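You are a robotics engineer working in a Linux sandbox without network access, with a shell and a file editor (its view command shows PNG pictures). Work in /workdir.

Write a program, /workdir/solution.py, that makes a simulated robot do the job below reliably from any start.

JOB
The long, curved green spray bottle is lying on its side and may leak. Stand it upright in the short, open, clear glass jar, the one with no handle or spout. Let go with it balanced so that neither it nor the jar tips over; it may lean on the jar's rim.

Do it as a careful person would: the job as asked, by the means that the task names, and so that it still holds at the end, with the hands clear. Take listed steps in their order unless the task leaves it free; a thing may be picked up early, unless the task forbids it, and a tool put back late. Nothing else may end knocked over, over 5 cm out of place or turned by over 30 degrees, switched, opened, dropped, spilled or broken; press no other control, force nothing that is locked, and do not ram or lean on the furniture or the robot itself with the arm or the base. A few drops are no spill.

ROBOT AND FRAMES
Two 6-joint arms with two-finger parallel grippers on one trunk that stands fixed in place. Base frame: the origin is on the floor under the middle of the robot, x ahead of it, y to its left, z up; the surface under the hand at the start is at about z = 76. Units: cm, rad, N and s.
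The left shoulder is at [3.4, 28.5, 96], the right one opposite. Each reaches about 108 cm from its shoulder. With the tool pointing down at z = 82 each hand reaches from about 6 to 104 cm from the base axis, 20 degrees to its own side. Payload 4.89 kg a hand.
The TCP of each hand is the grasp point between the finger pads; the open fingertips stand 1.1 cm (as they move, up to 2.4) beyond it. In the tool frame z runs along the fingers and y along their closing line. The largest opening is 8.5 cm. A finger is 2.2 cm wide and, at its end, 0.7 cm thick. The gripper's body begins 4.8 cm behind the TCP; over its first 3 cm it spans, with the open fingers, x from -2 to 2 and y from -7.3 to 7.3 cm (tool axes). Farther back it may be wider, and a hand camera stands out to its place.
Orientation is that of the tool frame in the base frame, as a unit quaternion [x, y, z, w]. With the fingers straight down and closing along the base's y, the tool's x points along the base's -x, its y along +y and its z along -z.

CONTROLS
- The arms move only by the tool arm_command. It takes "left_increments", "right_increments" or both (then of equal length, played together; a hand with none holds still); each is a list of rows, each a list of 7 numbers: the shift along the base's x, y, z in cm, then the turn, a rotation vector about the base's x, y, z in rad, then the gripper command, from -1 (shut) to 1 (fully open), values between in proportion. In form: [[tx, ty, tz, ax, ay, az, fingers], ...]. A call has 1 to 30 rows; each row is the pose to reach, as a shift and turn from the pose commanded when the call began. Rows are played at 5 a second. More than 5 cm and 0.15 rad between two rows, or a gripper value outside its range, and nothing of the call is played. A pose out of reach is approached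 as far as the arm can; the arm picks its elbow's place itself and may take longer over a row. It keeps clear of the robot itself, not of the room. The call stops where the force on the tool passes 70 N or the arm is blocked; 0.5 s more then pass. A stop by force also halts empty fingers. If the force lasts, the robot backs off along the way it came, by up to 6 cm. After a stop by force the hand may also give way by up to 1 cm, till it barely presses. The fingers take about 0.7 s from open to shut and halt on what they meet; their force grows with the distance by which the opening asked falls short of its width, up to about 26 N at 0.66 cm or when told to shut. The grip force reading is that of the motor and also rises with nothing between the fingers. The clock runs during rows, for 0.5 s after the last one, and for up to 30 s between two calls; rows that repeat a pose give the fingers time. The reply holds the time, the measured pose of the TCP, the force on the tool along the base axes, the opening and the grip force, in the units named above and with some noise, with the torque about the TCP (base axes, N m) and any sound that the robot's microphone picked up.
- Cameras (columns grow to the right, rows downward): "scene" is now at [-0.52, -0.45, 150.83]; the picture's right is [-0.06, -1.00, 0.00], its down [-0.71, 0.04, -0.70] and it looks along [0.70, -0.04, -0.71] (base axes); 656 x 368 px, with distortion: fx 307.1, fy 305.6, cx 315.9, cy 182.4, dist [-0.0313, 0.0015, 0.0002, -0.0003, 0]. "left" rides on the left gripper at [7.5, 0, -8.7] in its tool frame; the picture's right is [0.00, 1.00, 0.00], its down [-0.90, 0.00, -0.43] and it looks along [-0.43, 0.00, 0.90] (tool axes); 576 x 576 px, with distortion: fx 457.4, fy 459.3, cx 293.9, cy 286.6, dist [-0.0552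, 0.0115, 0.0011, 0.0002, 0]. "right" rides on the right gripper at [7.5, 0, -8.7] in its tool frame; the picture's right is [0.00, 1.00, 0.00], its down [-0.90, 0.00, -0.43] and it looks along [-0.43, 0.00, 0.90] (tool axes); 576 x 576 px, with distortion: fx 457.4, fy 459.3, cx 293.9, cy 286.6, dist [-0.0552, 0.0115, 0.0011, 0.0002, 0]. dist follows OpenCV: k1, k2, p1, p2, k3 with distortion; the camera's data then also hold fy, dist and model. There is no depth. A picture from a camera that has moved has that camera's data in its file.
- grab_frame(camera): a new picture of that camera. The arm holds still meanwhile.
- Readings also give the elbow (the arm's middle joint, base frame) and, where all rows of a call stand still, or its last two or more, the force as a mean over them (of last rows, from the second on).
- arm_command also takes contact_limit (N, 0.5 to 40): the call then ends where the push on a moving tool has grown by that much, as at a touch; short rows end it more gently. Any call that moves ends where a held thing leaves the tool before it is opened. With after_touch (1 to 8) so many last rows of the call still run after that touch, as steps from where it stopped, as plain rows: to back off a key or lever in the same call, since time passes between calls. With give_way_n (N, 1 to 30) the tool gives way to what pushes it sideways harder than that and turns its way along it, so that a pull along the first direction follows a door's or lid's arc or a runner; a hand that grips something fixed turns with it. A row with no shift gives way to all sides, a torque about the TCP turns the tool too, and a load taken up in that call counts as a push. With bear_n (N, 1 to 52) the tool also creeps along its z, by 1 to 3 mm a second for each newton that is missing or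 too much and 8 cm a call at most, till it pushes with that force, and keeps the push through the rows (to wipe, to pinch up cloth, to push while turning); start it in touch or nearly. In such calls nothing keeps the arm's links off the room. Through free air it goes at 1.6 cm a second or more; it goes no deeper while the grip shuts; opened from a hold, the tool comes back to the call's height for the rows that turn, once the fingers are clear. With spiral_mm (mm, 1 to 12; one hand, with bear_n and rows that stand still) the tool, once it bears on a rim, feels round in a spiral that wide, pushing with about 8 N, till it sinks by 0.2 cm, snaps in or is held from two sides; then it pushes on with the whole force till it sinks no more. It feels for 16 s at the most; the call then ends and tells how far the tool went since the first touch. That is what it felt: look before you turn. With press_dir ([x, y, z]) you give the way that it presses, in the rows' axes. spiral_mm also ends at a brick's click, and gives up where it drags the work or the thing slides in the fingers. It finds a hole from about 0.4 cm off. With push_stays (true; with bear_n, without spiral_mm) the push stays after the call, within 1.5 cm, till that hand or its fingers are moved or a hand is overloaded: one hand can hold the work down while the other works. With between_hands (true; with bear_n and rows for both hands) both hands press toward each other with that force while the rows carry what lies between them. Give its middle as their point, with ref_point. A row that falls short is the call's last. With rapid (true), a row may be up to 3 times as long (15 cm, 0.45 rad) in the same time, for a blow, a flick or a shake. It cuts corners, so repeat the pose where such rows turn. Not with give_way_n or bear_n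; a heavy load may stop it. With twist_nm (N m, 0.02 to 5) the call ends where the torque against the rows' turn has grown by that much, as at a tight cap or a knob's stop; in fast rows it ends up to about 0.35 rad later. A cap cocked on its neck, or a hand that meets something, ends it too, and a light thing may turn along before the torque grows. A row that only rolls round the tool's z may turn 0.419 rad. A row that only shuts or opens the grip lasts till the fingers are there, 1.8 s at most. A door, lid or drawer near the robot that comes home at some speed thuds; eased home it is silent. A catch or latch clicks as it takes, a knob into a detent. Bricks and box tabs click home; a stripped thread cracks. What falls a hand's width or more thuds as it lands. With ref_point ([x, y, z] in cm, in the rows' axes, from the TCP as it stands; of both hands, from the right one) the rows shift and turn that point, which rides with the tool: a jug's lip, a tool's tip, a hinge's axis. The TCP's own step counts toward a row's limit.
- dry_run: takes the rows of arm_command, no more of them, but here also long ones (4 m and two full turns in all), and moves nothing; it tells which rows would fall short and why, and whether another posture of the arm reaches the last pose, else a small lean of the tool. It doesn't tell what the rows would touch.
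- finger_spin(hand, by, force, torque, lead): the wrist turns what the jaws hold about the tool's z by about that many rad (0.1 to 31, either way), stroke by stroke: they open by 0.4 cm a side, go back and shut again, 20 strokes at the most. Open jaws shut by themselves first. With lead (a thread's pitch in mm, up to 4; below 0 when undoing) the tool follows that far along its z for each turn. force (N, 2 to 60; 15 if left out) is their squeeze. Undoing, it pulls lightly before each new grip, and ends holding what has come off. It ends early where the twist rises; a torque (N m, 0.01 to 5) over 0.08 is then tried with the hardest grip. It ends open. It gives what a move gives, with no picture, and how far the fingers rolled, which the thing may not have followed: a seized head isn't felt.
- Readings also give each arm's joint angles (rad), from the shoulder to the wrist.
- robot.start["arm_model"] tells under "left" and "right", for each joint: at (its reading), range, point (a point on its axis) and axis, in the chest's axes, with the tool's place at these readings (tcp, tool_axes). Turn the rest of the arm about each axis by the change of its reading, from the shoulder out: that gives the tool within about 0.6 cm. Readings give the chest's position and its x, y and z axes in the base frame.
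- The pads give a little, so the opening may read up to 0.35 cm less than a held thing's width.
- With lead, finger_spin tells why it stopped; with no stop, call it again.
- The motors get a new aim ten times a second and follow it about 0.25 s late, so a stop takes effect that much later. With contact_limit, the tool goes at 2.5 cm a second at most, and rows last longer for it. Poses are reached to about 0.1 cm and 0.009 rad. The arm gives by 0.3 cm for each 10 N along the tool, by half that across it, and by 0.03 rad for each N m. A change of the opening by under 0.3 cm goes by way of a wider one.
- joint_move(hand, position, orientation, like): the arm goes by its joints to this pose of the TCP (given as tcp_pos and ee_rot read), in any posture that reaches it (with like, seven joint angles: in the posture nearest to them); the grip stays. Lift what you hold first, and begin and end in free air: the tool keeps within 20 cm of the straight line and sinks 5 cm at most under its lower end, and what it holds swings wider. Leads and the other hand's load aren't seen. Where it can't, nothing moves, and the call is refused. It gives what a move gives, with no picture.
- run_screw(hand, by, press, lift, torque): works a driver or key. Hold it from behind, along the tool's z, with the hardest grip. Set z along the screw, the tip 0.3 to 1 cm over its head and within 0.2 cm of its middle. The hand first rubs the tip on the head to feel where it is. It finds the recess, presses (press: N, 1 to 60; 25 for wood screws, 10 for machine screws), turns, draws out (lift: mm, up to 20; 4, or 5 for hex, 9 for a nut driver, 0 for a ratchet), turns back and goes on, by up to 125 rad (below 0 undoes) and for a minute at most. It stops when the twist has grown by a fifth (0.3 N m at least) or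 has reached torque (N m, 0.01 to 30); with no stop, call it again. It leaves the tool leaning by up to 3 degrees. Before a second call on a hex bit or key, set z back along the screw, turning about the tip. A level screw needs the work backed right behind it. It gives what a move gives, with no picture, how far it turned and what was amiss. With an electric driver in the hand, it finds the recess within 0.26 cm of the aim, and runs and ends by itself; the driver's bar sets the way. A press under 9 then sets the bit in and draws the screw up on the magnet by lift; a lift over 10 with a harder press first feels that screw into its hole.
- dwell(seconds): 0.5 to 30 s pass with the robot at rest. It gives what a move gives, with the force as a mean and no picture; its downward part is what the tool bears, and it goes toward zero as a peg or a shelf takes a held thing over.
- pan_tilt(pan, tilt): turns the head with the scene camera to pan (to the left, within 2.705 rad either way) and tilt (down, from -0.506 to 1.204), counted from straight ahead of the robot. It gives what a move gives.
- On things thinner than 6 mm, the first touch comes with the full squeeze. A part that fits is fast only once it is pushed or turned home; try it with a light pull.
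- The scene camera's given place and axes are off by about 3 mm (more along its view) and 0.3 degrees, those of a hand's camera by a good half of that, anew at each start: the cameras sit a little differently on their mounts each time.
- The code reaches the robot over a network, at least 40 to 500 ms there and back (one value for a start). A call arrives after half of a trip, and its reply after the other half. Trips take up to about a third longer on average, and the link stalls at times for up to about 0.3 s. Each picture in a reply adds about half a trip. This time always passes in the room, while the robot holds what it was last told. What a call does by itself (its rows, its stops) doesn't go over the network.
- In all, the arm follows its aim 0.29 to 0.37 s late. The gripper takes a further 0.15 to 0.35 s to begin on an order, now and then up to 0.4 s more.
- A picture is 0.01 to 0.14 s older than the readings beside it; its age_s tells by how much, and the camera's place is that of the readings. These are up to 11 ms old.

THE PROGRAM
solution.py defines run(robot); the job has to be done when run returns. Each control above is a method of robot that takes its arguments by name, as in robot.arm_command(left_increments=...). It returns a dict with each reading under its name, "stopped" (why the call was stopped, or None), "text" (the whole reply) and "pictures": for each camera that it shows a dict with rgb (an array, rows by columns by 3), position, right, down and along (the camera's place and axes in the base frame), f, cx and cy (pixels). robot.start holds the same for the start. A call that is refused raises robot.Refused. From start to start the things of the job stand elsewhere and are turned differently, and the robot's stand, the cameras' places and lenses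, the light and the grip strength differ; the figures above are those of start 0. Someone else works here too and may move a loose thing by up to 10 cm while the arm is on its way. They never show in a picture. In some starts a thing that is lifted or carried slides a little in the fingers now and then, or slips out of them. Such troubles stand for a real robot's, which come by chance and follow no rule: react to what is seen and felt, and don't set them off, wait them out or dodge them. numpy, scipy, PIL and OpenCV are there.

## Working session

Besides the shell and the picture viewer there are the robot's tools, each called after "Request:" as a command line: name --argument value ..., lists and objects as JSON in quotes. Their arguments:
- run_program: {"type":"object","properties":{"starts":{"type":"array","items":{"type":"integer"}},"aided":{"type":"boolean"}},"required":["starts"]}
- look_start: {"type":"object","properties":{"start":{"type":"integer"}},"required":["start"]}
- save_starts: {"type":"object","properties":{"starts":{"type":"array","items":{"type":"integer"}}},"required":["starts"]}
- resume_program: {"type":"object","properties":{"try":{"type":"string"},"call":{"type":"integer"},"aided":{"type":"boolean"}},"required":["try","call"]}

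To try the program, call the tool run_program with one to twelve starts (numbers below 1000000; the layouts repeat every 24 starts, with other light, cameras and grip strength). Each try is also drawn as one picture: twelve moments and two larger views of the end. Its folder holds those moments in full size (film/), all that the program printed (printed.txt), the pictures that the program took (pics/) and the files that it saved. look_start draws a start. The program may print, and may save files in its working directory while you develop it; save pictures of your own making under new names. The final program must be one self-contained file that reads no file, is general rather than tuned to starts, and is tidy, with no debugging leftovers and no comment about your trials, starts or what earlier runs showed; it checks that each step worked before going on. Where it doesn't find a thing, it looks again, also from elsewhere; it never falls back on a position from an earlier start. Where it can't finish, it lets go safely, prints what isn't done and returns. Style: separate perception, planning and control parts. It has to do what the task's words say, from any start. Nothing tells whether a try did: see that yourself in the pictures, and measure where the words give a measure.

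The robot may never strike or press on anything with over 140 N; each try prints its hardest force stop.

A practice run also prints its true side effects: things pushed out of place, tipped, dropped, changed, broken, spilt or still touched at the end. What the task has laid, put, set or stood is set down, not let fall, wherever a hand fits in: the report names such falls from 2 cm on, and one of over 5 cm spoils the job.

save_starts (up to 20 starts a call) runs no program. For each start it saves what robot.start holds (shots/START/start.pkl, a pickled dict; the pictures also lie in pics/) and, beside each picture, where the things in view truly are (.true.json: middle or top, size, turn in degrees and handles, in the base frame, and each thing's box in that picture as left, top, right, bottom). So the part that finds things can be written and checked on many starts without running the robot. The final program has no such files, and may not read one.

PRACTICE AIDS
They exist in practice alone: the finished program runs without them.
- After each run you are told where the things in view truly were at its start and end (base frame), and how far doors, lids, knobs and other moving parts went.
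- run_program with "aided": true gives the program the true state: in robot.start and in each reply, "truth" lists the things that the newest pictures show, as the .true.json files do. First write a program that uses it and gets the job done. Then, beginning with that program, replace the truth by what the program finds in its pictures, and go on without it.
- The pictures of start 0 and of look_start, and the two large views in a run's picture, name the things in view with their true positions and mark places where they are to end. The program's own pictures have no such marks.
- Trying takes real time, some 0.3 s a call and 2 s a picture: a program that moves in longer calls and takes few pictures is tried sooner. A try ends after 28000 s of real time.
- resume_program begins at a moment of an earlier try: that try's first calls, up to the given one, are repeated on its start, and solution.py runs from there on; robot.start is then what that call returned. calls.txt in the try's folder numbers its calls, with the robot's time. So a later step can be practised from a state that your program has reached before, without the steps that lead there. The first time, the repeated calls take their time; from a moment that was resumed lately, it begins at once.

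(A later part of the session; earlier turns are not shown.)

```bash
cd /workdir/dev && cat build.sh && cat p0_head.py p1_bottle.py p2_jar.py
```

```text
cd /workdir/dev; cat p0_head.py p1_bottle.py p2_jar.py p3_arm.py p4_plan.py p5_ctl.py p6_job.py > core.py
if [ "$1" = final ]; then cp core.py ../solution.py; else cat core.py p9_dev.py $1 > ../solution.py; fi
"""Stand the green spray bottle upright in the clear glass jar.

One hand takes the lying bottle by its neck, turns it upright and lowers it into the jar
until it feels the floor. The other hand's camera watches the jar and the held bottle.

Parts: geometry, perception, planning, control. Units: cm, rad, N; poses are 4 x 4 matrices.
"""
from collections import namedtuple
from functools import cached_property

import cv2
import numpy as np
from scipy.spatial.transform import Rotation

inv = np.linalg.inv
norm = np.linalg.norm
rad = np.radians

AHEAD, LEFT, UP = np.eye(3)
TABLE_Z = 76.0


# ======================================================================================
# Geometry
# ======================================================================================

def unit(v):
    v = np.asarray(v, float)
    return v / np.maximum(norm(v, axis=-1, keepdims=True), 1e-9)


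def pose(rotation, position):
    out = np.eye(4)
    out[:3, :3], out[:3, 3] = rotation, position
    return out


def turn(vector):
    return cv2.Rodrigues(np.asarray(vector, float))[0]


def turn_between(start, end):
    """Rotation vector, in the base's axes, that turns one pose's axes into the other's."""
    return Rotation.from_matrix(end[:3, :3] @ start[:3, :3].T).as_rotvec()


def turn_about(vector, point):
    rotation = turn(vector)
    return pose(rotation, point - rotation @ point)


def shifted(frame, shift):
    return pose(frame[:3, :3], frame[:3, 3] + shift)


def apply(frame, points):
    return np.asarray(points, float) @ frame[:3, :3].T + frame[:3, 3]


def level(angle):
    """Level unit vectors at these angles from straight ahead."""
    return np.stack([np.cos(angle), np.sin(angle), np.zeros_like(angle)], -1)


def across(v, axis):
    """The part of v at right angles to a unit axis."""
    return v - axis * (axis @ v)


def swing(axis, u, v):
    """Angle about a unit axis that takes u toward v."""
    u, v = across(u, axis), across(v, axis)
    return np.arctan2(axis @ np.cross(u, v), u @ v)


def angle_between(u, v):
    return np.arccos(np.clip(unit(u) @ unit(v), -1, 1))


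# ======================================================================================
# Perception
# ======================================================================================

class View:
    """One picture with its camera."""

    def __init__(self, picture):
        self.rgb = cv2.GaussianBlur(np.asarray(picture["rgb"], np.float32), (0, 0), 0.7)
        self.eye = np.asarray(picture["position"], float)
        self.axes = np.c_[picture["right"], picture["down"], picture["along"]]
        self.focal = np.array([picture["f"], picture.get("fy", picture["f"])])
        self.centre = np.array([picture["cx"], picture["cy"]])
        self.dist = picture.get("dist", np.zeros(5))

    def project(self, points):
        local = (points - self.eye) @ self.axes
        depth = np.maximum(local[..., 2], 0.5)
        x, y = np.clip(local[..., 0] / depth, -3, 3), np.clip(local[..., 1] / depth, -3, 3)
        r2 = np.minimum(x * x + y * y, 2.5)
        k1, k2, p1, p2, k3 = self.dist
        gain = 1 + r2 * (k1 + r2 * (k2 + r2 * k3))
        u = x * gain + 2 * p1 * x * y + p2 * (r2 + 2 * x * x)
        v = y * gain + 2 * p2 * x * y + p1 * (r2 + 2 * y * y)
        return np.stack([u, v], -1) * self.focal + self.centre

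    def contains(self, pixels):
        return np.all((pixels > 2) & (pixels < np.array(self.rgb.shape[1::-1]) - 3), -1)

    @cached_property
    def teal(self):
        """0 to 1: how much each pixel has the bottle's bluish green."""
        r, g, b = np.moveaxis(self.rgb, -1, 0)
        tint = np.minimum(b - r, 4 * (g - b)) / (g + 12)
        return np.clip((tint - 0.04) / 0.3, 0, 1)


def sample(image, pixels):
    """Image values at sub-pixel places (rows x columns x 2); zero outside the picture."""
    return cv2.remap(image, pixels.astype(np.float32), None, cv2.INTER_LINEAR)


# ---- The bottle. Its frame: origin in the middle of its foot, z toward the nozzle,
# ---- x toward the belly and the trigger, y out of the label.

# Round sections: height, offset toward the belly, radius.
SECTIONS = np.array([
    [0.5, 0.00, 2.36], [2, 0.07, 2.39], [4, 0.39, 2.40], [6, 0.97, 2.40], [8, 1.51, 2.38],
    [10, 1.90, 2.26], [12, 2.15, 2.00], [13, 2.15, 1.86], [14, 2.10, 1.70], [15, 1.99, 1.52],
    [16, 1.86, 1.38], [17, 1.73, 1.31], [18, 1.60, 1.29], [19, 1.43, 1.27], [20, 1.19, 1.27],
    [21, 0.86, 1.34], [22, 0.61, 1.41], [24, 0.48, 1.60], [26, 0.40, 1.55], [28, 0.64, 1.56],
    [29, 0.78, 1.45], [30, 0.96, 1.21], [31, 1.21, 0.83], [32, 1.56, 0.62]])
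BOTTLE_LENGTH = 32.6
LABEL_TOP, LABEL_SPAN = 6.7, rad(62)
LYING_HEIGHT, LYING_SLOPE = 1.8, 0.042      # of the middle of a lying bottle; nozzle down

LYING_SPREAD = (0.02, 0.3, 0.1, 3.0, 0.1, 3.0)
FREE_SPREAD = (0.3, 0.3, 0.2, 3.0, 3.0, 3.0)

Sighting = namedtuple("Sighting", "pose support")


def spine(height):
    """Middle of the bottle's section at this height."""
    offset = np.interp(height, SECTIONS[:, 0], SECTIONS[:, 1])
    return np.stack([offset, np.zeros_like(offset), height], -1)


def girth(height):
    return np.interp(height, SECTIONS[:, 0], SECTIONS[:, 2])


def side_outline(eye):
    """Points and outward normals where sight lines graze the bottle's green sides."""
    h = np.arange(1.0, 32.1, 0.5)
    sight, radius = eye - spine(h), girth(h)
    slant, flare = (spine(h + 0.5) - spine(h - 0.5))[:, 0], girth(h + 0.5) - girth(h - 0.5)
    a, b = sight[:, 0] - slant * sight[:, 2], sight[:, 1]
    cosine = (radius + flare * sight[:, 2]) / np.hypot(a, b)
    for side in (-1, 1):
        out = level(np.arctan2(b, a) + side * np.arccos(np.clip(cosine, -1, 1)))
        on_label = (h < LABEL_TOP + 0.5) & (out[:, 1] > np.cos(LABEL_SPAN + rad(18)))
        keep = (np.abs(cosine) < 0.9) & ~on_label
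        normals = out - np.outer(slant * out[:, 0] + flare, UP)
        yield (spine(h) + radius[:, None] * out)[keep], unit(normals)[keep]


def end_outline(eye):
    """The same for the green's edges across the bottle: foot, nozzle and top of the label."""
    for height, radius, way, count in ((0.08, 2.18, -1, 32), (32.45, 0.45, 1, 10),
                                       (LABEL_TOP, girth(LABEL_TOP), -1, 48)):
        out = level(np.linspace(0, 2 * np.pi, count, endpoint=False))
        points = spine(height) + radius * out
        sight = unit(eye - points)
        facing = np.sum(sight * out, 1)
        if height == LABEL_TOP:
            keep = (out[:, 1] > np.cos(LABEL_SPAN - rad(10))) & (facing > 0.15)
        else:
            keep = facing * sight[:, 2] * way < 0
        normals = unit(np.cross(sight, np.cross(UP, out)))
        yield points[keep], (normals * np.sign(normals[:, 2:]) * way)[keep]


def bottle_outline(view, bottle):
    """The outline that a view should show: its points, their pixels and pixel normals."""
    eye = apply(inv(bottle), view.eye)
    points, normals = map(np.vstack, zip(*side_outline(eye), *end_outline(eye)))
    outside, points = apply(bottle, points + 0.1 * normals), apply(bottle, points)
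    pixels = view.project(points)
    seen = view.contains(pixels)
    return points[seen], pixels[seen], unit(view.project(outside) - pixels)[seen]


def edge_offsets(view, bottle, reach):
    """How far (cm) the green's true edge lies outside each outline point, looking within
    reach; with that edge's strength and the offset's rates with a turn and shift."""
    points, pixels, normals = bottle_outline(view, bottle)
    if not len(points):
        return np.zeros(0), np.zeros(0), np.zeros((0, 6))
    scale = view.focal[0] / np.maximum((points - view.eye) @ view.axes[:, 2], 3)
    width = int(reach * np.median(scale)) + 5
    steps = np.arange(-width, width + 0.1, 0.5)
    profile = sample(view.teal, pixels[:, None] + steps[:, None] * normals[:, None])
    fall = cv2.filter2D(profile, -1, np.array([[1, 2, 3, 3, 2, 0, -2, -3, -3, -2, -1]]) / 11)
    best = np.argmax(fall * (1 - 0.5 * (steps / width) ** 2), 1)
    strength = np.clip(fall[np.arange(len(best)), best] * 4 - 0.6, 0, 1)
    push = normals @ view.axes[:, :2].T @ bottle[:3, :3]
    lever = apply(inv(bottle), points) - UP * BOTTLE_LENGTH / 2
    return steps[best] / scale, strength, np.c_[np.cross(lever, push), push]


def fit_bottle(views, guess, spread):
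    """Fit the bottle's outline to the views. spread tells how far the guess may be off in
    its turn about, and the shift of its middle along, its own three axes."""
    middle = UP * BOTTLE_LENGTH / 2
    stiffness = np.diag((0.3 / np.asarray(spread)) ** 2)
    bottle, moved = guess, np.zeros(6)
    for reach in (1.5, 1.5, 1.0, 1.0, 0.6, 0.6, 0.4, 0.3, 0.3, 0.3):
        offsets, strength, rates = map(
            np.concatenate, zip(*(edge_offsets(view, bottle, reach) for view in views)))
        weighted = rates.T * strength / (1 + (offsets / (0.4 * reach)) ** 2) ** 2
        step = np.linalg.solve(weighted @ rates + stiffness,
                               weighted @ offsets - stiffness @ moved)
        moved += step
        bottle = bottle @ shifted(turn_about(step[:3], middle), step[3:])
    return Sighting(bottle, [outline_support(view, bottle) for view in views])


def outline_support(view, bottle):
    """Share of the expected outline at which the view does show an edge of green."""
    offsets, strength, _ = edge_offsets(view, bottle, 0.4)
    pixel = norm(apply(bottle, spine(16.0)) - view.eye) / view.focal[0]
    return np.sum(strength * (np.abs(offsets) < 0.2 + 1.3 * pixel)) / max(len(offsets), 40)


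def lying_pose(middle, heading, label_up):
    length = unit(level(heading) - LYING_SLOPE * UP)
    label = unit(across(UP if label_up else -UP, length))
    frame = pose(np.c_[np.cross(label, length), label, length], np.zeros(3))
    return shifted(frame, middle - apply(frame, [1.0, 0.0, BOTTLE_LENGTH / 2]))


def lying_template(heading, label_up, cell):
    """Plan view of a lying bottle: positive on its green, negative just around it."""
    half = int(20 / cell)
    body, green = np.zeros((2, 2 * half + 1, 2 * half + 1), np.uint8)
    bottle = lying_pose(np.zeros(3), heading, label_up)
    for h in np.arange(2.0, 32.1, 0.5):
        centre = np.round((apply(bottle, spine(h))[:2] / cell + half) * 16).astype(int)
        for image in (body, green) if h > LABEL_TOP + 2 else (body,):
            cv2.circle(image, centre.tolist(), int(16 * (girth(h) / cell - 0.5)), 1, -1, shift=4)
    around = cv2.dilate(body, np.ones((9, 9))) - cv2.dilate(body, np.ones((3, 3)))
    return (green / green.sum() - around / around.sum()).astype(np.float32)


def find_lying_bottle(view, cell=0.5):
    """Search the whole table in one view. Gives a Sighting or None."""
    x, y = np.meshgrid(np.arange(0, 145, cell), np.arange(-105, 105, cell))
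    plane = np.stack([x, y, np.full_like(x, TABLE_Z + LYING_HEIGHT)], -1)
    plan = sample(view.teal, view.project(plane))
    matches = []
    for label_up in (True, False):
        for heading in rad(np.arange(0, 360, 5)):
            template = lying_template(heading, label_up, cell)
            _, score, _, corner = cv2.minMaxLoc(cv2.matchTemplate(plan, template, cv2.TM_CCORR))
            column, row = np.add(corner, len(template) // 2)
            matches.append((score, lying_pose(plane[row, column], heading, label_up)))
    matches.sort(key=lambda match: -match[0])
    fits = [fit_bottle([view], guess, LYING_SPREAD) for score, guess in matches[:5] if score > 0.3]
    best = max(fits, key=lambda fit: fit.support[0], default=None)
    return best if best and best.support[0] > 0.5 else None


def green_match(view, bottle):
    """Coarse agreement of a pose with a view: green inside its outline, none outside."""
    points, pixels, normals = bottle_outline(view, bottle)
    if not len(points):
        return 0.0
    scale = view.focal[0] / norm(points - view.eye, axis=1, keepdims=True)
    depths = np.array([-0.9, -0.6, -0.3, 0.3, 0.6, 0.9])
    profile = sample(view.teal, pixels[:, None] + depths[:, None] * (scale * normals)[:, None])
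    return np.sum(profile @ -np.sign(depths)) / 3 / max(len(points), 40)


def find_held_bottle(views, tool, guess):
    """Fit a held bottle, which may have slid along the pads or swung between them."""
    pinch = apply(tool, [0, 0, 1.0])
    guesses = [turn_about(angle * tool[:3, 1], pinch) @ shifted(guess, -slide * guess[:3, 2])
               for angle in rad(np.arange(-40, 41, 5)) for slide in np.arange(-4.5, 7.6, 1.5)]
    guesses.sort(key=lambda bottle: -sum(green_match(view, bottle) for view in views))
    fits = [fit_bottle(views, bottle, FREE_SPREAD) for bottle in [guess] + guesses[:4]]
    return max(fits, key=lambda fit: sum(fit.support))


# ---- The jar. Its thick glass neck shows from above as a pale ring.

JAR_RIM_Z, JAR_FLOOR_Z = TABLE_Z + 11.3, TABLE_Z + 0.7
RING_Z, RING_RADIUS, RING_WIDTH = TABLE_Z + 10.9, 3.85, 0.36

Ring = namedtuple("Ring", "centre score")


def ring_scores(view, plane, cell):
    """For each point of a level grid: how well a ring around it has both its edges."""
    pixels = view.project(plane)
    pale = sample(np.log(view.rgb.min(-1) + 15), pixels)
    dy, dx = np.gradient(cv2.GaussianBlur(pale, (0, 0), 0.1 / cell), cell)
    strength, direction = np.hypot(dx, dy), np.arctan2(dy, dx)
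    strength = strength / (strength + 0.15) * view.contains(pixels)

    half = int((RING_RADIUS + 4 * RING_WIDTH) / cell)
    y, x = np.mgrid[-half:half + 1, -half:half + 1] * cell
    beyond, bearing = (np.hypot(x, y) - RING_RADIUS) / RING_WIDTH, np.arctan2(y, x)
    slope = -beyond * np.exp(-beyond ** 2 / 2)
    edges = [sum(cv2.filter2D(strength * wave(order * direction), -1, edge * wave(order * bearing))
                 for order in (1, 3) for wave in (np.cos, np.sin)) / (2 * np.abs(edge).sum())
             for edge in (np.maximum(slope, 0), np.minimum(slope, 0))]
    return np.minimum(*edges)


def find_rings(views, around, reach, count=2):
    """The best places for the jar's mouth within reach (x, y) of a point, best first.
    A place is scored by the views that show it best, as others may have it hidden."""
    cell = 0.1 if max(reach) < 20 else 0.16
    x, y = np.meshgrid(*(np.arange(-r - 5, r + 5, cell) + c for r, c in zip(reach, around)))
    plane = np.stack([x, y, np.full_like(x, RING_Z)], -1)
    scores = np.sort([ring_scores(view, plane, cell) for view in views], 0)[-3:].mean(0)
    rings = []
    for _ in range(count):
        best = np.unravel_index(np.argmax(scores), scores.shape)
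        rings.append(Ring(np.array([x[best], y[best], JAR_RIM_Z]), scores[best]))
        scores[np.hypot(x - x[best], y - y[best]) < 3.0] = -1
    return rings


def find_jar_near(views, around, reach=14.0):
    """The middle of the jar's mouth, if one ring near a point stands out; else None."""
    best, second = find_rings(views, around, (reach, reach))
    needed = 0.18 if len(views) > 1 or norm(best.centre - around) < 1.5 else 0.27
    return best.centre if best.score > max(needed, 1.25 * second.score) else None
```

```bash
cd /workdir/dev && cat p3_arm.py p4_plan.py p5_ctl.py
```

```text
# ======================================================================================
# Planning
# ======================================================================================

HANDS = ("left", "right")
OTHER = {"left": "right", "right": "left"}
SIDE = {"left": 1.0, "right": -1.0}

OVER_LOW_THINGS = TABLE_Z + 10.0            # no link goes lower
OVER_TALL_THINGS = TABLE_Z + 29.0           # an empty hand travels and looks from above this

HAND_CAMERA = pose(turn(-rad(25.4) * LEFT) @ turn(np.pi / 2 * UP), [7.5, 0, -8.7])
HAND_BALLS = np.array([[0, 4.6, -0.5, 1.8], [0, -4.6, -0.5, 1.8], [0, 4, -6, 3.6],
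                       [0, -4, -6, 3.6], [0, 0, -12, 4.6], [7.5, 0, -9.7, 3.2]])


class ArmModel:
    """Kinematics of one arm, in its elbow-up posture."""

    def __init__(self, start, hand):
        model = start["arm_model"][hand]
        chest = pose(np.array(start["chest axes"]).T, start["chest position"])
        self.used = norm(model["axis"], axis=1) > 0.5
        self.zero = np.array(model["at"])[self.used]
        self.limits = np.array(model["range"])[self.used]
        self.points = apply(chest, model["point"])[self.used]
        self.axes = unit(np.array(model["axis"])[self.used] @ chest[:3, :3].T)
        tool = chest @ pose(np.array(model["tool_axes"]).T, model["tcp"])
        self.tool = pose(Rotation.from_matrix(tool[:3, :3]).as_matrix(), tool[:3, 3])

    def links(self, joints):
        frames = [np.eye(4)]
        for point, axis, angle in zip(self.points, self.axes, joints - self.zero):
            frames.append(frames[-1] @ turn_about(axis * angle, point))
        return frames[1:]

    def tool_pose(self, joints):
        return self.links(joints)[-1] @ self.tool

    def solve(self, goal):
        """Joint angles for a tool pose, or None if it is out of reach or near a limit."""
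        base, shoulder, elbow, wrist = self.points[:4]
        lateral, hinge, along = self.axes[1], self.axes[4], self.tool[:3, 2]
        hand_length = along @ (self.tool[:3, 3] - self.points[4])
        hub = self.tool[:3, 3] - hand_length * along

        offset, forward = lateral @ (hub - base), np.cross(lateral, UP)
        radial = across(goal[:3, 3] - hand_length * goal[:3, 2] - base, UP)
        if norm(radial) < abs(offset) + 8:
            return None
        yaw = swing(UP, offset * lateral + np.sqrt(radial @ radial - offset ** 2) * forward, radial)
        local = turn_about(-yaw * UP, base) @ goal
        if abs(lateral @ local[:3, 2]) > 0.93:
            return None

        new_hinge = unit(np.cross(lateral, local[:3, 2])) * np.sign(hinge @ np.cross(lateral, along))
        pitch = swing(lateral, hinge, new_hinge)
        pitched = turn(lateral * pitch)
        bend = swing(new_hinge, pitched @ along, local[:3, 2])
        bent = turn(new_hinge * bend) @ pitched
        roll = swing(bent @ self.axes[5], bent @ self.tool[:3, 0], local[:3, 0])

        upper, fore = across(elbow - shoulder, lateral), across(wrist - elbow, lateral)
        new_wrist = local[:3, 3] - hand_length * local[:3, 2] + pitched @ (wrist - hub)
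        span = across(new_wrist - shoulder, lateral)
        cosine = (span @ span - upper @ upper - fore @ fore) / (2 * norm(upper) * norm(fore))
        if abs(cosine) > np.cos(0.16):
            return None
        fold = np.arccos(cosine) - swing(lateral, upper, fore)
        lift = swing(lateral, upper + turn(lateral * fold) @ fore, span)

        joints = self.zero + [yaw * np.sign(self.axes[0] @ UP), lift, fold,
                              (pitch - lift - fold) * np.sign(self.axes[3] @ lateral), bend, roll]
        middle, half = self.limits.mean(1), np.ptp(self.limits, axis=1) / 2
        off_middle = (joints - middle + np.pi) % (2 * np.pi) - np.pi
        return middle + off_middle if np.all(np.abs(off_middle) < half - 0.02) else None

    def balls(self, joints):
        """Balls (x, y, z, radius) that cover the arm, and those that cover the hand."""
        frames = self.links(joints)
        _, shoulder, elbow, wrist, hinge, flange = map(apply, frames, self.points)
        lateral, tool = frames[0][:3, :3] @ self.axes[1], frames[-1] @ self.tool
        hub = hinge + across(flange - hinge, tool[:3, 2])
        chain = [shoulder, shoulder + across(elbow - shoulder, lateral), elbow, wrist, hinge, hub,
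                 flange]
        arm = [np.linspace([*a, radius], [*b, radius], int(norm(b - a) / 5) + 2)
               for a, b, radius in zip(chain, chain[1:], (6.5, 7.5, 5.5, 6.5, 6.5, 5.0))]
        return np.vstack(arm), np.c_[apply(tool, HAND_BALLS[:, :3]), HAND_BALLS[:, 3]]


def lowest(balls):
    return np.min(balls[:, 2] - balls[:, 3])


def gap(balls, others):
    apart = norm(balls[:, None, :3] - others[:, :3], axis=2)
    return np.min(apart - balls[:, None, 3] - others[:, 3])


def straight_path(start, goal, step=4.0, turn_step=0.1):
    shift, rotation = goal[:3, 3] - start[:3, 3], turn_between(start, goal)
    count = int(max(norm(shift) / step, norm(rotation) / turn_step)) + 1
    return [pose(turn(rotation * t) @ start[:3, :3], start[:3, 3] + shift * t)
            for t in np.arange(1, count + 1) / count]


def rest_pose(hand):
    return pose(turn(np.pi * LEFT), [42.0, 56.0 * SIDE[hand], TABLE_Z + 42.0])


class MotionPlanner:
    """Plans for one arm while the other stands still."""

    def __init__(self, models, joints, hand):
        self.hand, self.model, self.joints = hand, models[hand], joints[hand]
        self.other_arm = np.vstack(models[OTHER[hand]].balls(joints[OTHER[hand]]))

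    def is_clear(self, joints, floor):
        arm, hand = self.model.balls(joints)
        return (lowest(hand) >= floor and lowest(arm) >= OVER_LOW_THINGS
                and gap(np.vstack([arm, hand]), self.other_arm) > 3.0)

    def route(self, goal, floor=OVER_TALL_THINGS, pace=1.0):
        """Tool poses that sweep the joints to the goal with the hand above the floor, or None."""
        end = self.model.solve(goal)
        if end is None:
            return None
        floor = min(floor, *(lowest(self.model.balls(q)[1]) for q in (self.joints, end))) - 1.0
        halfway = self.model.tool_pose((self.joints + end) / 2)
        detours = [shifted(halfway, [-back, 0, rise]) for back in (0, 10) for rise in (5, 12)]
        vias = [self.model.solve(via) for via in detours + [rest_pose(self.hand)]]
        for via in [[]] + [[q] for q in vias if q is not None]:
            legs = list(zip([self.joints, *via], [*via, end]))
            if all(self.is_clear(q, floor) for a, b in legs for q in np.linspace(a, b, 16)[1:]):
                return [tool for a, b in legs for tool in self.sweep(a, b, pace)][:-1] + [goal]
        return None

    def sweep(self, start, end, pace):
        """Tool poses, one for each row, along an eased straight line between joint angles."""
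        count = 2
        while True:
            t = np.linspace(0, 1, count + 1)
            eased = t - 0.7 * np.sin(2 * np.pi * t) / (2 * np.pi)
            tools = [self.model.tool_pose(start + (end - start) * share) for share in eased]
            load = max(max(norm(b[:3, 3] - a[:3, 3]) / 4.6, norm(turn_between(a, b)) / 0.14)
                       for a, b in zip(tools, tools[1:])) / pace
            if load <= 1:
                return tools[1:]
            count = int(count * load) + 1

    def route_to_view(self, eye, target):
        """A route that points the hand camera at the target from the eye, or from as near
        to the eye as the arm gets. The picture may be turned any way."""
        inward = unit(across(self.model.points[0] - eye, UP))
        for retreat in range(0, 25, 3):
            place = eye + retreat * inward
            along = unit(target - place)
            right = unit(across(LEFT, along))
            options = []
            for roll in rad(np.arange(0, 360, 15)):
                axes = turn(along * roll) @ np.c_[right, np.cross(along, right), along]
                goal = pose(axes, place) @ inv(HAND_CAMERA)
                joints = self.model.solve(goal)
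                if joints is not None and self.is_clear(joints, OVER_TALL_THINGS):
                    options.append((norm(joints - self.joints), goal))
            for _, goal in sorted(options, key=lambda option: option[0])[:4]:
                if route := self.route(goal):
                    return route
        return None


# ---- Taking the bottle and standing it in the jar. A hold is the bottle's pose in the tool.

NECK = 17.0                                 # grip height: slim, even and clear of the trigger
GRASP_TILTS = rad([28, 22, 34, 16, 40, 10])     # of the fingers toward the bottle's foot
CARRY_Z = JAR_RIM_Z + 4.0                   # of the foot of the upright bottle
RUN_IN = 34.0                               # the bottle is stood upright this far before the jar

# The bottle's lower part is slanted. It passes the jar's mouth with this frame upright.
PLUMB = pose(turn(rad(9) * LEFT), [-0.02, 0, -0.3])

Grasp = namedtuple("Grasp", "hand tool hold")


def grasp_pose(bottle, tilt, twist):
    """Fingers across the neck, leaning toward the foot, with their tips just off the table."""
    footward = turn(twist * UP) @ unit(bottle[:3, :3] @ (spine(NECK - 1.5) - spine(NECK + 1.5)))
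    down = unit(across(-UP, footward))
    along = np.cos(tilt) * down + np.sin(tilt) * footward
    x_axis = unit(across(footward, along))
    neck = apply(bottle, spine(NECK))
    lowest_z = TABLE_Z + 0.25 + 2.4 * abs(along[2]) + 1.1 * abs(x_axis[2])
    depth = max(0.4, (lowest_z - neck[2]) / abs(along[2]))
    return pose(np.c_[x_axis, np.cross(along, x_axis), along], neck - depth * along)


def upright_pose(hold, place, foot_z, heading):
    """Tool pose that has the bottle ready for the jar, over a place, the fingers on a heading."""
    tool = inv(hold @ PLUMB)
    facing = turn((heading - swing(UP, AHEAD, tool[:3, 2])) * UP)
    return pose(facing, [place[0], place[1], foot_z]) @ tool


def plan_heading(model, hold, jar):
    """The heading nearest to straight ahead on which an arm can serve the jar, or None."""
    natural = swing(UP, AHEAD, jar - model.points[0])
    for heading in sorted(rad(np.arange(-30, 31, 3)), key=lambda h: abs(h - natural / 3)):
        stations = [(jar - RUN_IN * level(heading), CARRY_Z), (jar + 0.5 * level(heading), CARRY_Z),
                    (jar + 0.5 * level(heading), JAR_FLOOR_Z - 1.0)]
        postures = [model.solve(upright_pose(hold, *station, heading)) for station in stations]
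        if all(q is not None and lowest(model.balls(q)[0]) > OVER_LOW_THINGS for q in postures):
            return heading
    return None


def plan_grasp(models, hands, bottle, jar):
    """A grasp with which one of these hands can take the bottle and serve the jar, or None."""
    for hand in hands:
        for tilt in GRASP_TILTS:
            for twist in rad([0, 4, -4, 8, -8]):
                tool = grasp_pose(bottle, tilt, twist)
                hold = inv(tool) @ bottle
                postures = [models[hand].solve(shifted(tool, rise * UP)) for rise in (0, 14)]
                if (all(q is not None for q in postures)
                        and plan_heading(models[hand], hold, jar) is not None):
                    return Grasp(hand, tool, hold)
    return None


def highest_above(model, tool, rise):
    """The pose over a tool pose, as far up toward that rise as the arm reaches."""
    poses = (shifted(tool, height * UP) for height in np.arange(rise, 0, -2.0))
    return next((above for above in poses if model.solve(above) is not None), tool)


def pointing_down(tool):
    """The same place, with the fingers swung straight down."""
    axis = unit(np.cross(tool[:3, 2], -UP))
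    return turn_about(axis * angle_between(tool[:3, 2], -UP), tool[:3, 3]) @ tool


def foot_of(bottle):
    return (bottle @ PLUMB)[:3, 3]


def stands_in(bottle, jar):
    at_rim = apply(bottle, spine(JAR_RIM_Z - JAR_FLOOR_Z))
    return (angle_between(bottle[:3, 2], UP) < rad(25) and norm((at_rim - jar)[:2]) < 3.0
            and abs(bottle[2, 3] - JAR_FLOOR_Z) < 1.5)


# ======================================================================================
# Control
# ======================================================================================

FULL_OPENING = 8.5


class Setback(Exception):
    """A step did not work."""


class Body:
    """Moves the robot and keeps its newest readings."""

    def __init__(self, robot):
        self.robot, self.readings = robot, robot.start
        self.models = {hand: ArmModel(robot.start, hand) for hand in HANDS}
        self.opening = dict.fromkeys(HANDS, FULL_OPENING)

    def tool(self, hand):
        axes = Rotation.from_quat(self.readings[f"{hand}_ee_rot"]).as_matrix()
        return pose(axes, self.readings[f"{hand}_tcp_pos"])

    def width(self, hand):
        return self.readings[f"{hand}_gripper_width"]

    def planner(self, hand):
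        joints = {name: np.array(self.readings[f"{name}_joint angles"])[model.used]
                  for name, model in self.models.items()}
        return MotionPlanner(self.models, joints, hand)

    def look(self, camera):
        return View(self.robot.grab_frame(camera=camera)["pictures"][camera])

    def turn_head(self, pan, tilt):
        self.readings = self.robot.pan_tilt(pan=pan, tilt=tilt)

    def wait(self, seconds):
        self.readings = self.robot.dwell(seconds=seconds)

    def force(self, hand):
        self.wait(0.6)
        return np.array(self.readings[f"{hand}_ft_force"])

    def play(self, hand, path, openings=None, **options):
        """Move through tool poses, one a row. Tells whether the move ran to its end."""
        openings = [self.opening[hand]] * len(path) if openings is None else openings
        steps = list(zip(path, openings))
        for first in range(0, len(steps), 30):
            origin = path[first - 1] if first else self.tool(hand)
            rows = [np.r_[tool[:3, 3] - origin[:3, 3], turn_between(origin, tool),
                          2 * opening / FULL_OPENING - 1].tolist()
                    for tool, opening in steps[first:first + 30]]
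            self.readings = self.robot.arm_command(**{f"{hand}_increments": rows}, **options)
            if self.readings["stopped"]:
                return False
        return True

    def line(self, hand, goal, step=3.0, **options):
        return self.play(hand, straight_path(self.tool(hand), goal, step), **options)

    def follow(self, hand, route):
        if route is None:
            raise Setback(f"the {hand} arm has no clear way")
        if not self.play(hand, route):
            raise Setback(f"the {hand} arm was stopped: {self.readings['stopped']}")

    def travel(self, hand, goal, **options):
        now = self.tool(hand)
        if norm(goal[:3, 3] - now[:3, 3]) > 0.3 or norm(turn_between(now, goal)) > 0.02:
            self.follow(hand, self.planner(hand).route(goal, **options))

    def look_from(self, hand, eye, target):
        self.follow(hand, self.planner(hand).route_to_view(eye, target))
        return self.look(hand)

    def grip(self, hand, opening, rows=1):
        """Open or shut the fingers, slowly if over several rows."""
        start = np.clip(self.width(hand), 0, FULL_OPENING)
        openings = [*np.linspace(start, opening, rows + 1)[1:], opening, opening, opening]
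        self.opening[hand] = opening
        self.play(hand, [self.tool(hand)] * len(openings), openings)
```

```bash
cd /workdir/dev && cat p6_job.py p9_dev.py show.py util.py; ls . ../runs
```

```text
class Job:
    """The steps of the job, each checked before the next."""

    def __init__(self, robot):
        self.body = Body(robot)
        self.jar = None         # middle of the jar's mouth
        self.lying = None       # pose in which the bottle was found
        self.hand = None        # the hand that handles the bottle
        self.hold = None        # the bottle's pose in that hand's tool, while it is held
        self.heading = None     # of the fingers at the jar

    def attempt(self):
        self.locate_jar()
        self.locate_bottle()
        self.pick_up()
        self.turn_upright()
        self.bring_over_jar()
        self.lower_into_jar()
        self.let_go()

    # ---- Looking

    def locate_jar(self):
        """Survey the table with both hand cameras, then look closely at the likely places."""
        body, views = self.body, []
        for eye, target in (((68, 20), (98, 4)), ((66, 34), (95, 34)), ((48, 20), (72, 12))):
            for hand in HANDS:
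                mirror = np.array([1, SIDE[hand], 1])
                views.append(body.look_from(hand, mirror * [*eye, TABLE_Z + 46],
                                            mirror * [*target, TABLE_Z + 8]))
            for ring in find_rings(views, (85, 0), (40, 55)):
                hand = "left" if ring.centre[1] > 0 else "right"
                body.travel(OTHER[hand], rest_pose(OTHER[hand]))
                close = [body.look_from(hand, ring.centre + [-21, aside * SIDE[hand], 33], ring.centre)
                         for aside in (14, 0)]
                self.jar = find_jar_near(close, ring.centre)
                body.travel(hand, rest_pose(hand))
                if self.jar is not None:
                    return
        raise Setback("the jar was not found")

    def locate_bottle(self):
        for pan in (0.0, 0.45, -0.45):
            self.body.turn_head(pan, 0.85)
            if sighting := find_lying_bottle(self.body.look("scene")):
                self.lying = sighting.pose
                return
        raise Setback("the bottle was not found")

    def aim_at_bottle(self):
        view = self.body.look(self.hand)
        sighting = fit_bottle([view], self.lying, LYING_SPREAD)
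        if sighting.support[0] < 0.7:
            sighting = find_lying_bottle(view)
        if sighting is None:
            raise Setback("the bottle is no longer under the hand")
        self.lying = sighting.pose
        return self.choose_grasp([self.hand])

    def choose_grasp(self, hands):
        grasp = plan_grasp(self.body.models, hands, self.lying, self.jar)
        if grasp is None:
            raise Setback("no grasp")
        return grasp

    def measure_hold(self, *other_views):
        tool = self.body.tool(self.hand)
        sighting = find_held_bottle([self.body.look(self.hand), *other_views], tool, tool @ self.hold)
        if min(sighting.support) < 0.4:
            raise Setback("the bottle is not seen in the hand")
        self.hold = inv(tool) @ sighting.pose

    # ---- Handling

    def pick_up(self):
        body = self.body
        grasp = self.choose_grasp(sorted(HANDS, key=lambda hand: -SIDE[hand] * (self.jar[1] - 15)))
        hand = self.hand = grasp.hand
        body.travel(hand, highest_above(body.models[hand], grasp.tool, 26))
        grasp = self.aim_at_bottle()
        body.travel(hand, shifted(grasp.tool, 9 * UP))
        grasp = self.aim_at_bottle()
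        body.line(hand, shifted(grasp.tool, 5 * UP))
        if not body.line(hand, grasp.tool, 0.5, contact_limit=6):
            raise Setback("the fingers met something")
        self.aim_at_bottle()
        body.grip(hand, 0.0, rows=6)
        self.hold = inv(body.tool(hand)) @ self.lying
        body.look(hand)
        body.line(hand, shifted(grasp.tool, 13 * UP), 1.5)
        body.force(hand)
        body.look(hand)

    def turn_upright(self):
        body, hand = self.body, self.hand
        self.heading = plan_heading(body.models[hand], self.hold, self.jar)
        ready = upright_pose(self.hold, self.jar - RUN_IN * level(self.heading), CARRY_Z, self.heading)
        lifted = pointing_down(body.tool(hand))
        lifted[2, 3] = TABLE_Z + 23
        body.travel(hand, lifted)
        turned = pointing_down(ready)
        turned[2, 3] = TABLE_Z + 23
        body.travel(hand, turned)
        body.travel(hand, ready)
        body.look(hand)

    def bring_over_jar(self):
        body, hand, watcher = self.body, self.hand, OTHER[self.hand]
        view = body.look_from(watcher, self.jar + [-24, 24 * SIDE[watcher], 33], self.jar + 8 * UP)
        jar = find_jar_near([view], self.jar)
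        if jar is None:
            raise Setback("jar gone")
        self.jar = jar
        self.measure_hold(body.look_from(watcher, view.eye, body.tool(hand)[:3, 3]))
        body.look_from(watcher, self.jar + [-24, 24 * SIDE[watcher], 33], self.jar + 8 * UP)
        for _ in range(4):
            body.line(hand, upright_pose(self.hold, self.jar, CARRY_Z, self.heading))
            view = body.look(watcher)
            self.measure_hold(view)
            jar = find_jar_near([view], self.jar)
            if jar is None:
                raise Setback("jar gone")
            self.jar = jar
            if norm((foot_of(body.tool(hand) @ self.hold) - self.jar)[:2]) < 0.35:
                return

    def lower_into_jar(self):
        body, hand = self.body, self.hand
        for foot_z, step in ((JAR_RIM_Z + 1, 0.5), (JAR_RIM_Z - 1.5, 0.2), (JAR_FLOOR_Z + 1.2, 0.5),
                             (JAR_FLOOR_Z - 1.0, 0.1)):
            if not body.line(hand, upright_pose(self.hold, self.jar, foot_z, self.heading), step,
                             contact_limit=2.5):
                break
        self.measure_hold(body.look(OTHER[hand]))

    def let_go(self):
        body, hand = self.body, self.hand
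        bottle = body.tool(hand) @ self.hold
        body.grip(hand, FULL_OPENING, rows=12)
        body.look(OTHER[hand]); body.look(hand)
        tool = body.tool(hand)
        body.line(hand, shifted(tool, -8 * tool[:3, 2]), 1.0)
        body.line(hand, shifted(tool, -24 * tool[:3, 2] + 4 * UP))
        body.wait(1.0)
        sighting = fit_bottle([body.look(name) for name in HANDS], bottle @ turn_about(rad(7) * LEFT, np.zeros(3)), FREE_SPREAD)
        print("stands", stands_in(sighting.pose, self.jar), sighting.support, sighting.pose[:3, 3] - self.jar, sighting.pose[:3, 2])


def run(robot):
    try:
        Job(robot).attempt()
    except Setback as s:
        print(s)


# ---- DEV LOGGING
import pickle, time as _time
np.set_printoptions(precision=2, suppress=True, linewidth=200)
_run = run
class _Spy:
    def __init__(s, r):
        s.r = r; s.start = r.start; s.Refused = r.Refused; s.log = []; s.f = open('trace.txt', 'w'); s.last = r.start; s.T = {}
    def note(s, *a):
        print(*a, file=s.f, flush=True)
    def __getattr__(s, name):
        def call(**k):
            o = getattr(s.r, name)(**k)
            if name == 'grab_frame':
                p = dict(o['pictures'][k['camera']]); p['truth'] = o.get('truth'); p['cam'] = k['camera']; p['rgb'] = cv2.imencode('.png', p['rgb'])[1]
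                p['read'] = {a: b for a, b in s.last.items() if a not in ('pictures', 'text', 'truth')}; s.log.append(p)
                s.T = {t['name']: t for t in o.get('truth') or []}
                s.note(f'  pic{len(s.log) - 1}', k['camera'], p['position'], *[(n[:5], t['centre'], t.get('yaw'), t.get('tilt')) for n, t in s.T.items() if n in ('glass jar', 'spray bottle')])
            else:
                s.last = o
                h = 'left' if 'left_increments' in k else 'right'
                s.note(o['time'], name[:5], h[0], len(k.get(h + '_increments', [])), o[h + '_tcp_pos'], 'F', o[h + '_ft_force'], 'T', o[h + '_torque'], 'w', o[h + '_gripper_width'], o['stopped'] or '', *[l for l in o['text'].split('\n') if 'sound' in l or 'heard' in l])
            return o
        return call
def run(robot):
    spy = _Spy(robot); G = globals()
    def wrap(name, show):
        f = G[name]
        def g(*a, **k):
            o = f(*a, **k); spy.note('   ', name, show(o, *a)); return o
        G[name] = g
    def sb(o, *a):
        if o is None: return None
        spy.log[-1]['fit'] = o.pose
        c = apply(o.pose, [0.55, 0, 16.3]); t = spy.T.get('spray bottle')
        return f"c {c} z {o.pose[:3, 2]} foot {foot_of(o.pose)} sup {np.array(o.support)}" + (f" ERR {c - t['centre']}" if t else '')
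    def sh(o, views, tool, *a):
        H = inv(o.pose) @ tool
        return sb(o) + f" pinch {apply(H, [0, 0, 1])} tilt {np.degrees(np.arcsin(-H[2, 2])):.1f}"
    wrap('find_lying_bottle', sb); wrap('find_held_bottle', sh)
    for n in ('find_standing_bottle', 'refind_lying_bottle'):
        if n in G: wrap(n, sb)
    wrap('find_rings', lambda o, *a: ' '.join(f'{r.centre[:2]} {r.score:.2f}' for r in o))
    wrap('plan_grasp', lambda o, *a: o and f'{o.hand} {o.tool[:3, 3]} tilt {np.degrees(np.arcsin(-o.hold[2, 2])):.0f}')
    try:
        _run(spy)
    finally:
        pickle.dump(spy.log, open('log.pkl', 'wb'))
import sys
from core import *
from util import *
run=sys.argv[1]; L=pickle.load(open(f'../runs/{run}/log.pkl','rb')); ims=[]
for i in map(int,sys.argv[2:]):
    p=L[i]; p['rgb']=cv2.imdecode(p['rgb'],1); v=View(p); im=p['rgb'][...,::-1].copy()
    fit=p.get('fit')
    if fit is None and i+1<len(L) and L[i+1]['read']['time']==p['read']['time']: fit=L[i+1].get('fit')
    if fit is not None:
        for u in bottle_outline(v,fit)[1]: cv2.circle(im,tuple(u.round().astype(int)),1,(0,0,255),-1)
    if im.shape[0]!=576: im=cv2.copyMakeBorder(cv2.resize(im,(576,323)),0,253,0,0,0)
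    cv2.putText(im,f"{i} {p['cam']}",(5,20),0,.7,(0,255,255),2); ims.append(im)
mont(ims,min(3,len(ims)),'../pics/a.png',(480,480))
import json,pickle,glob,os,cv2,numpy as np
def pic(path):
    p=json.load(open(path[:-4]+'.json')); p['rgb']=cv2.imread(path)[...,::-1].copy(); return p
def snap(run,i):
    return list(pickle.load(open(f'/workdir/runs/{run}/snap{i:02d}.pkl','rb'))['pictures'].values())[0]
def truth0(s):
    T={}
    for c in ['left','right','scene']:
        for t in json.load(open(f'/workdir/shots/{s%24}/pics/000_{c}.true.json'))['things']: T[t['name']]=t
    return T
def mont(ims,n,f,size=None):
    if size: ims=[cv2.resize(i,size,interpolation=cv2.INTER_AREA) for i in ims]
    ims=list(ims)+[np.zeros_like(ims[0])]*(-len(ims)%n)
    cv2.imwrite(f,np.vstack([np.hstack(ims[i:i+n]) for i in range(0,len(ims),n)]))
.:
base.py
build.sh
core.py
e1.py
e2.py
fake.py
jd.py
p0_head.py
p1_bottle.py
p2_jar.py
p3_arm.py
p4_plan.py
p5_ctl.py
p6_job.py
p9_dev.py
show.py
t1.py
t10.py
t11.py
t12.py
t13.py
t2.py
t3.py
t4.py
t5.py
t6.py
t7.py
t8.py
t9.py
util.py
view.py

../runs:
002_start1
004_start0
005_start1
005_start12
005_start15
005_start2
005_start20
005_start26
005_start29
005_start4
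005_start44
005_start5
005_start6
005_start8
006_start0
007_start0
```

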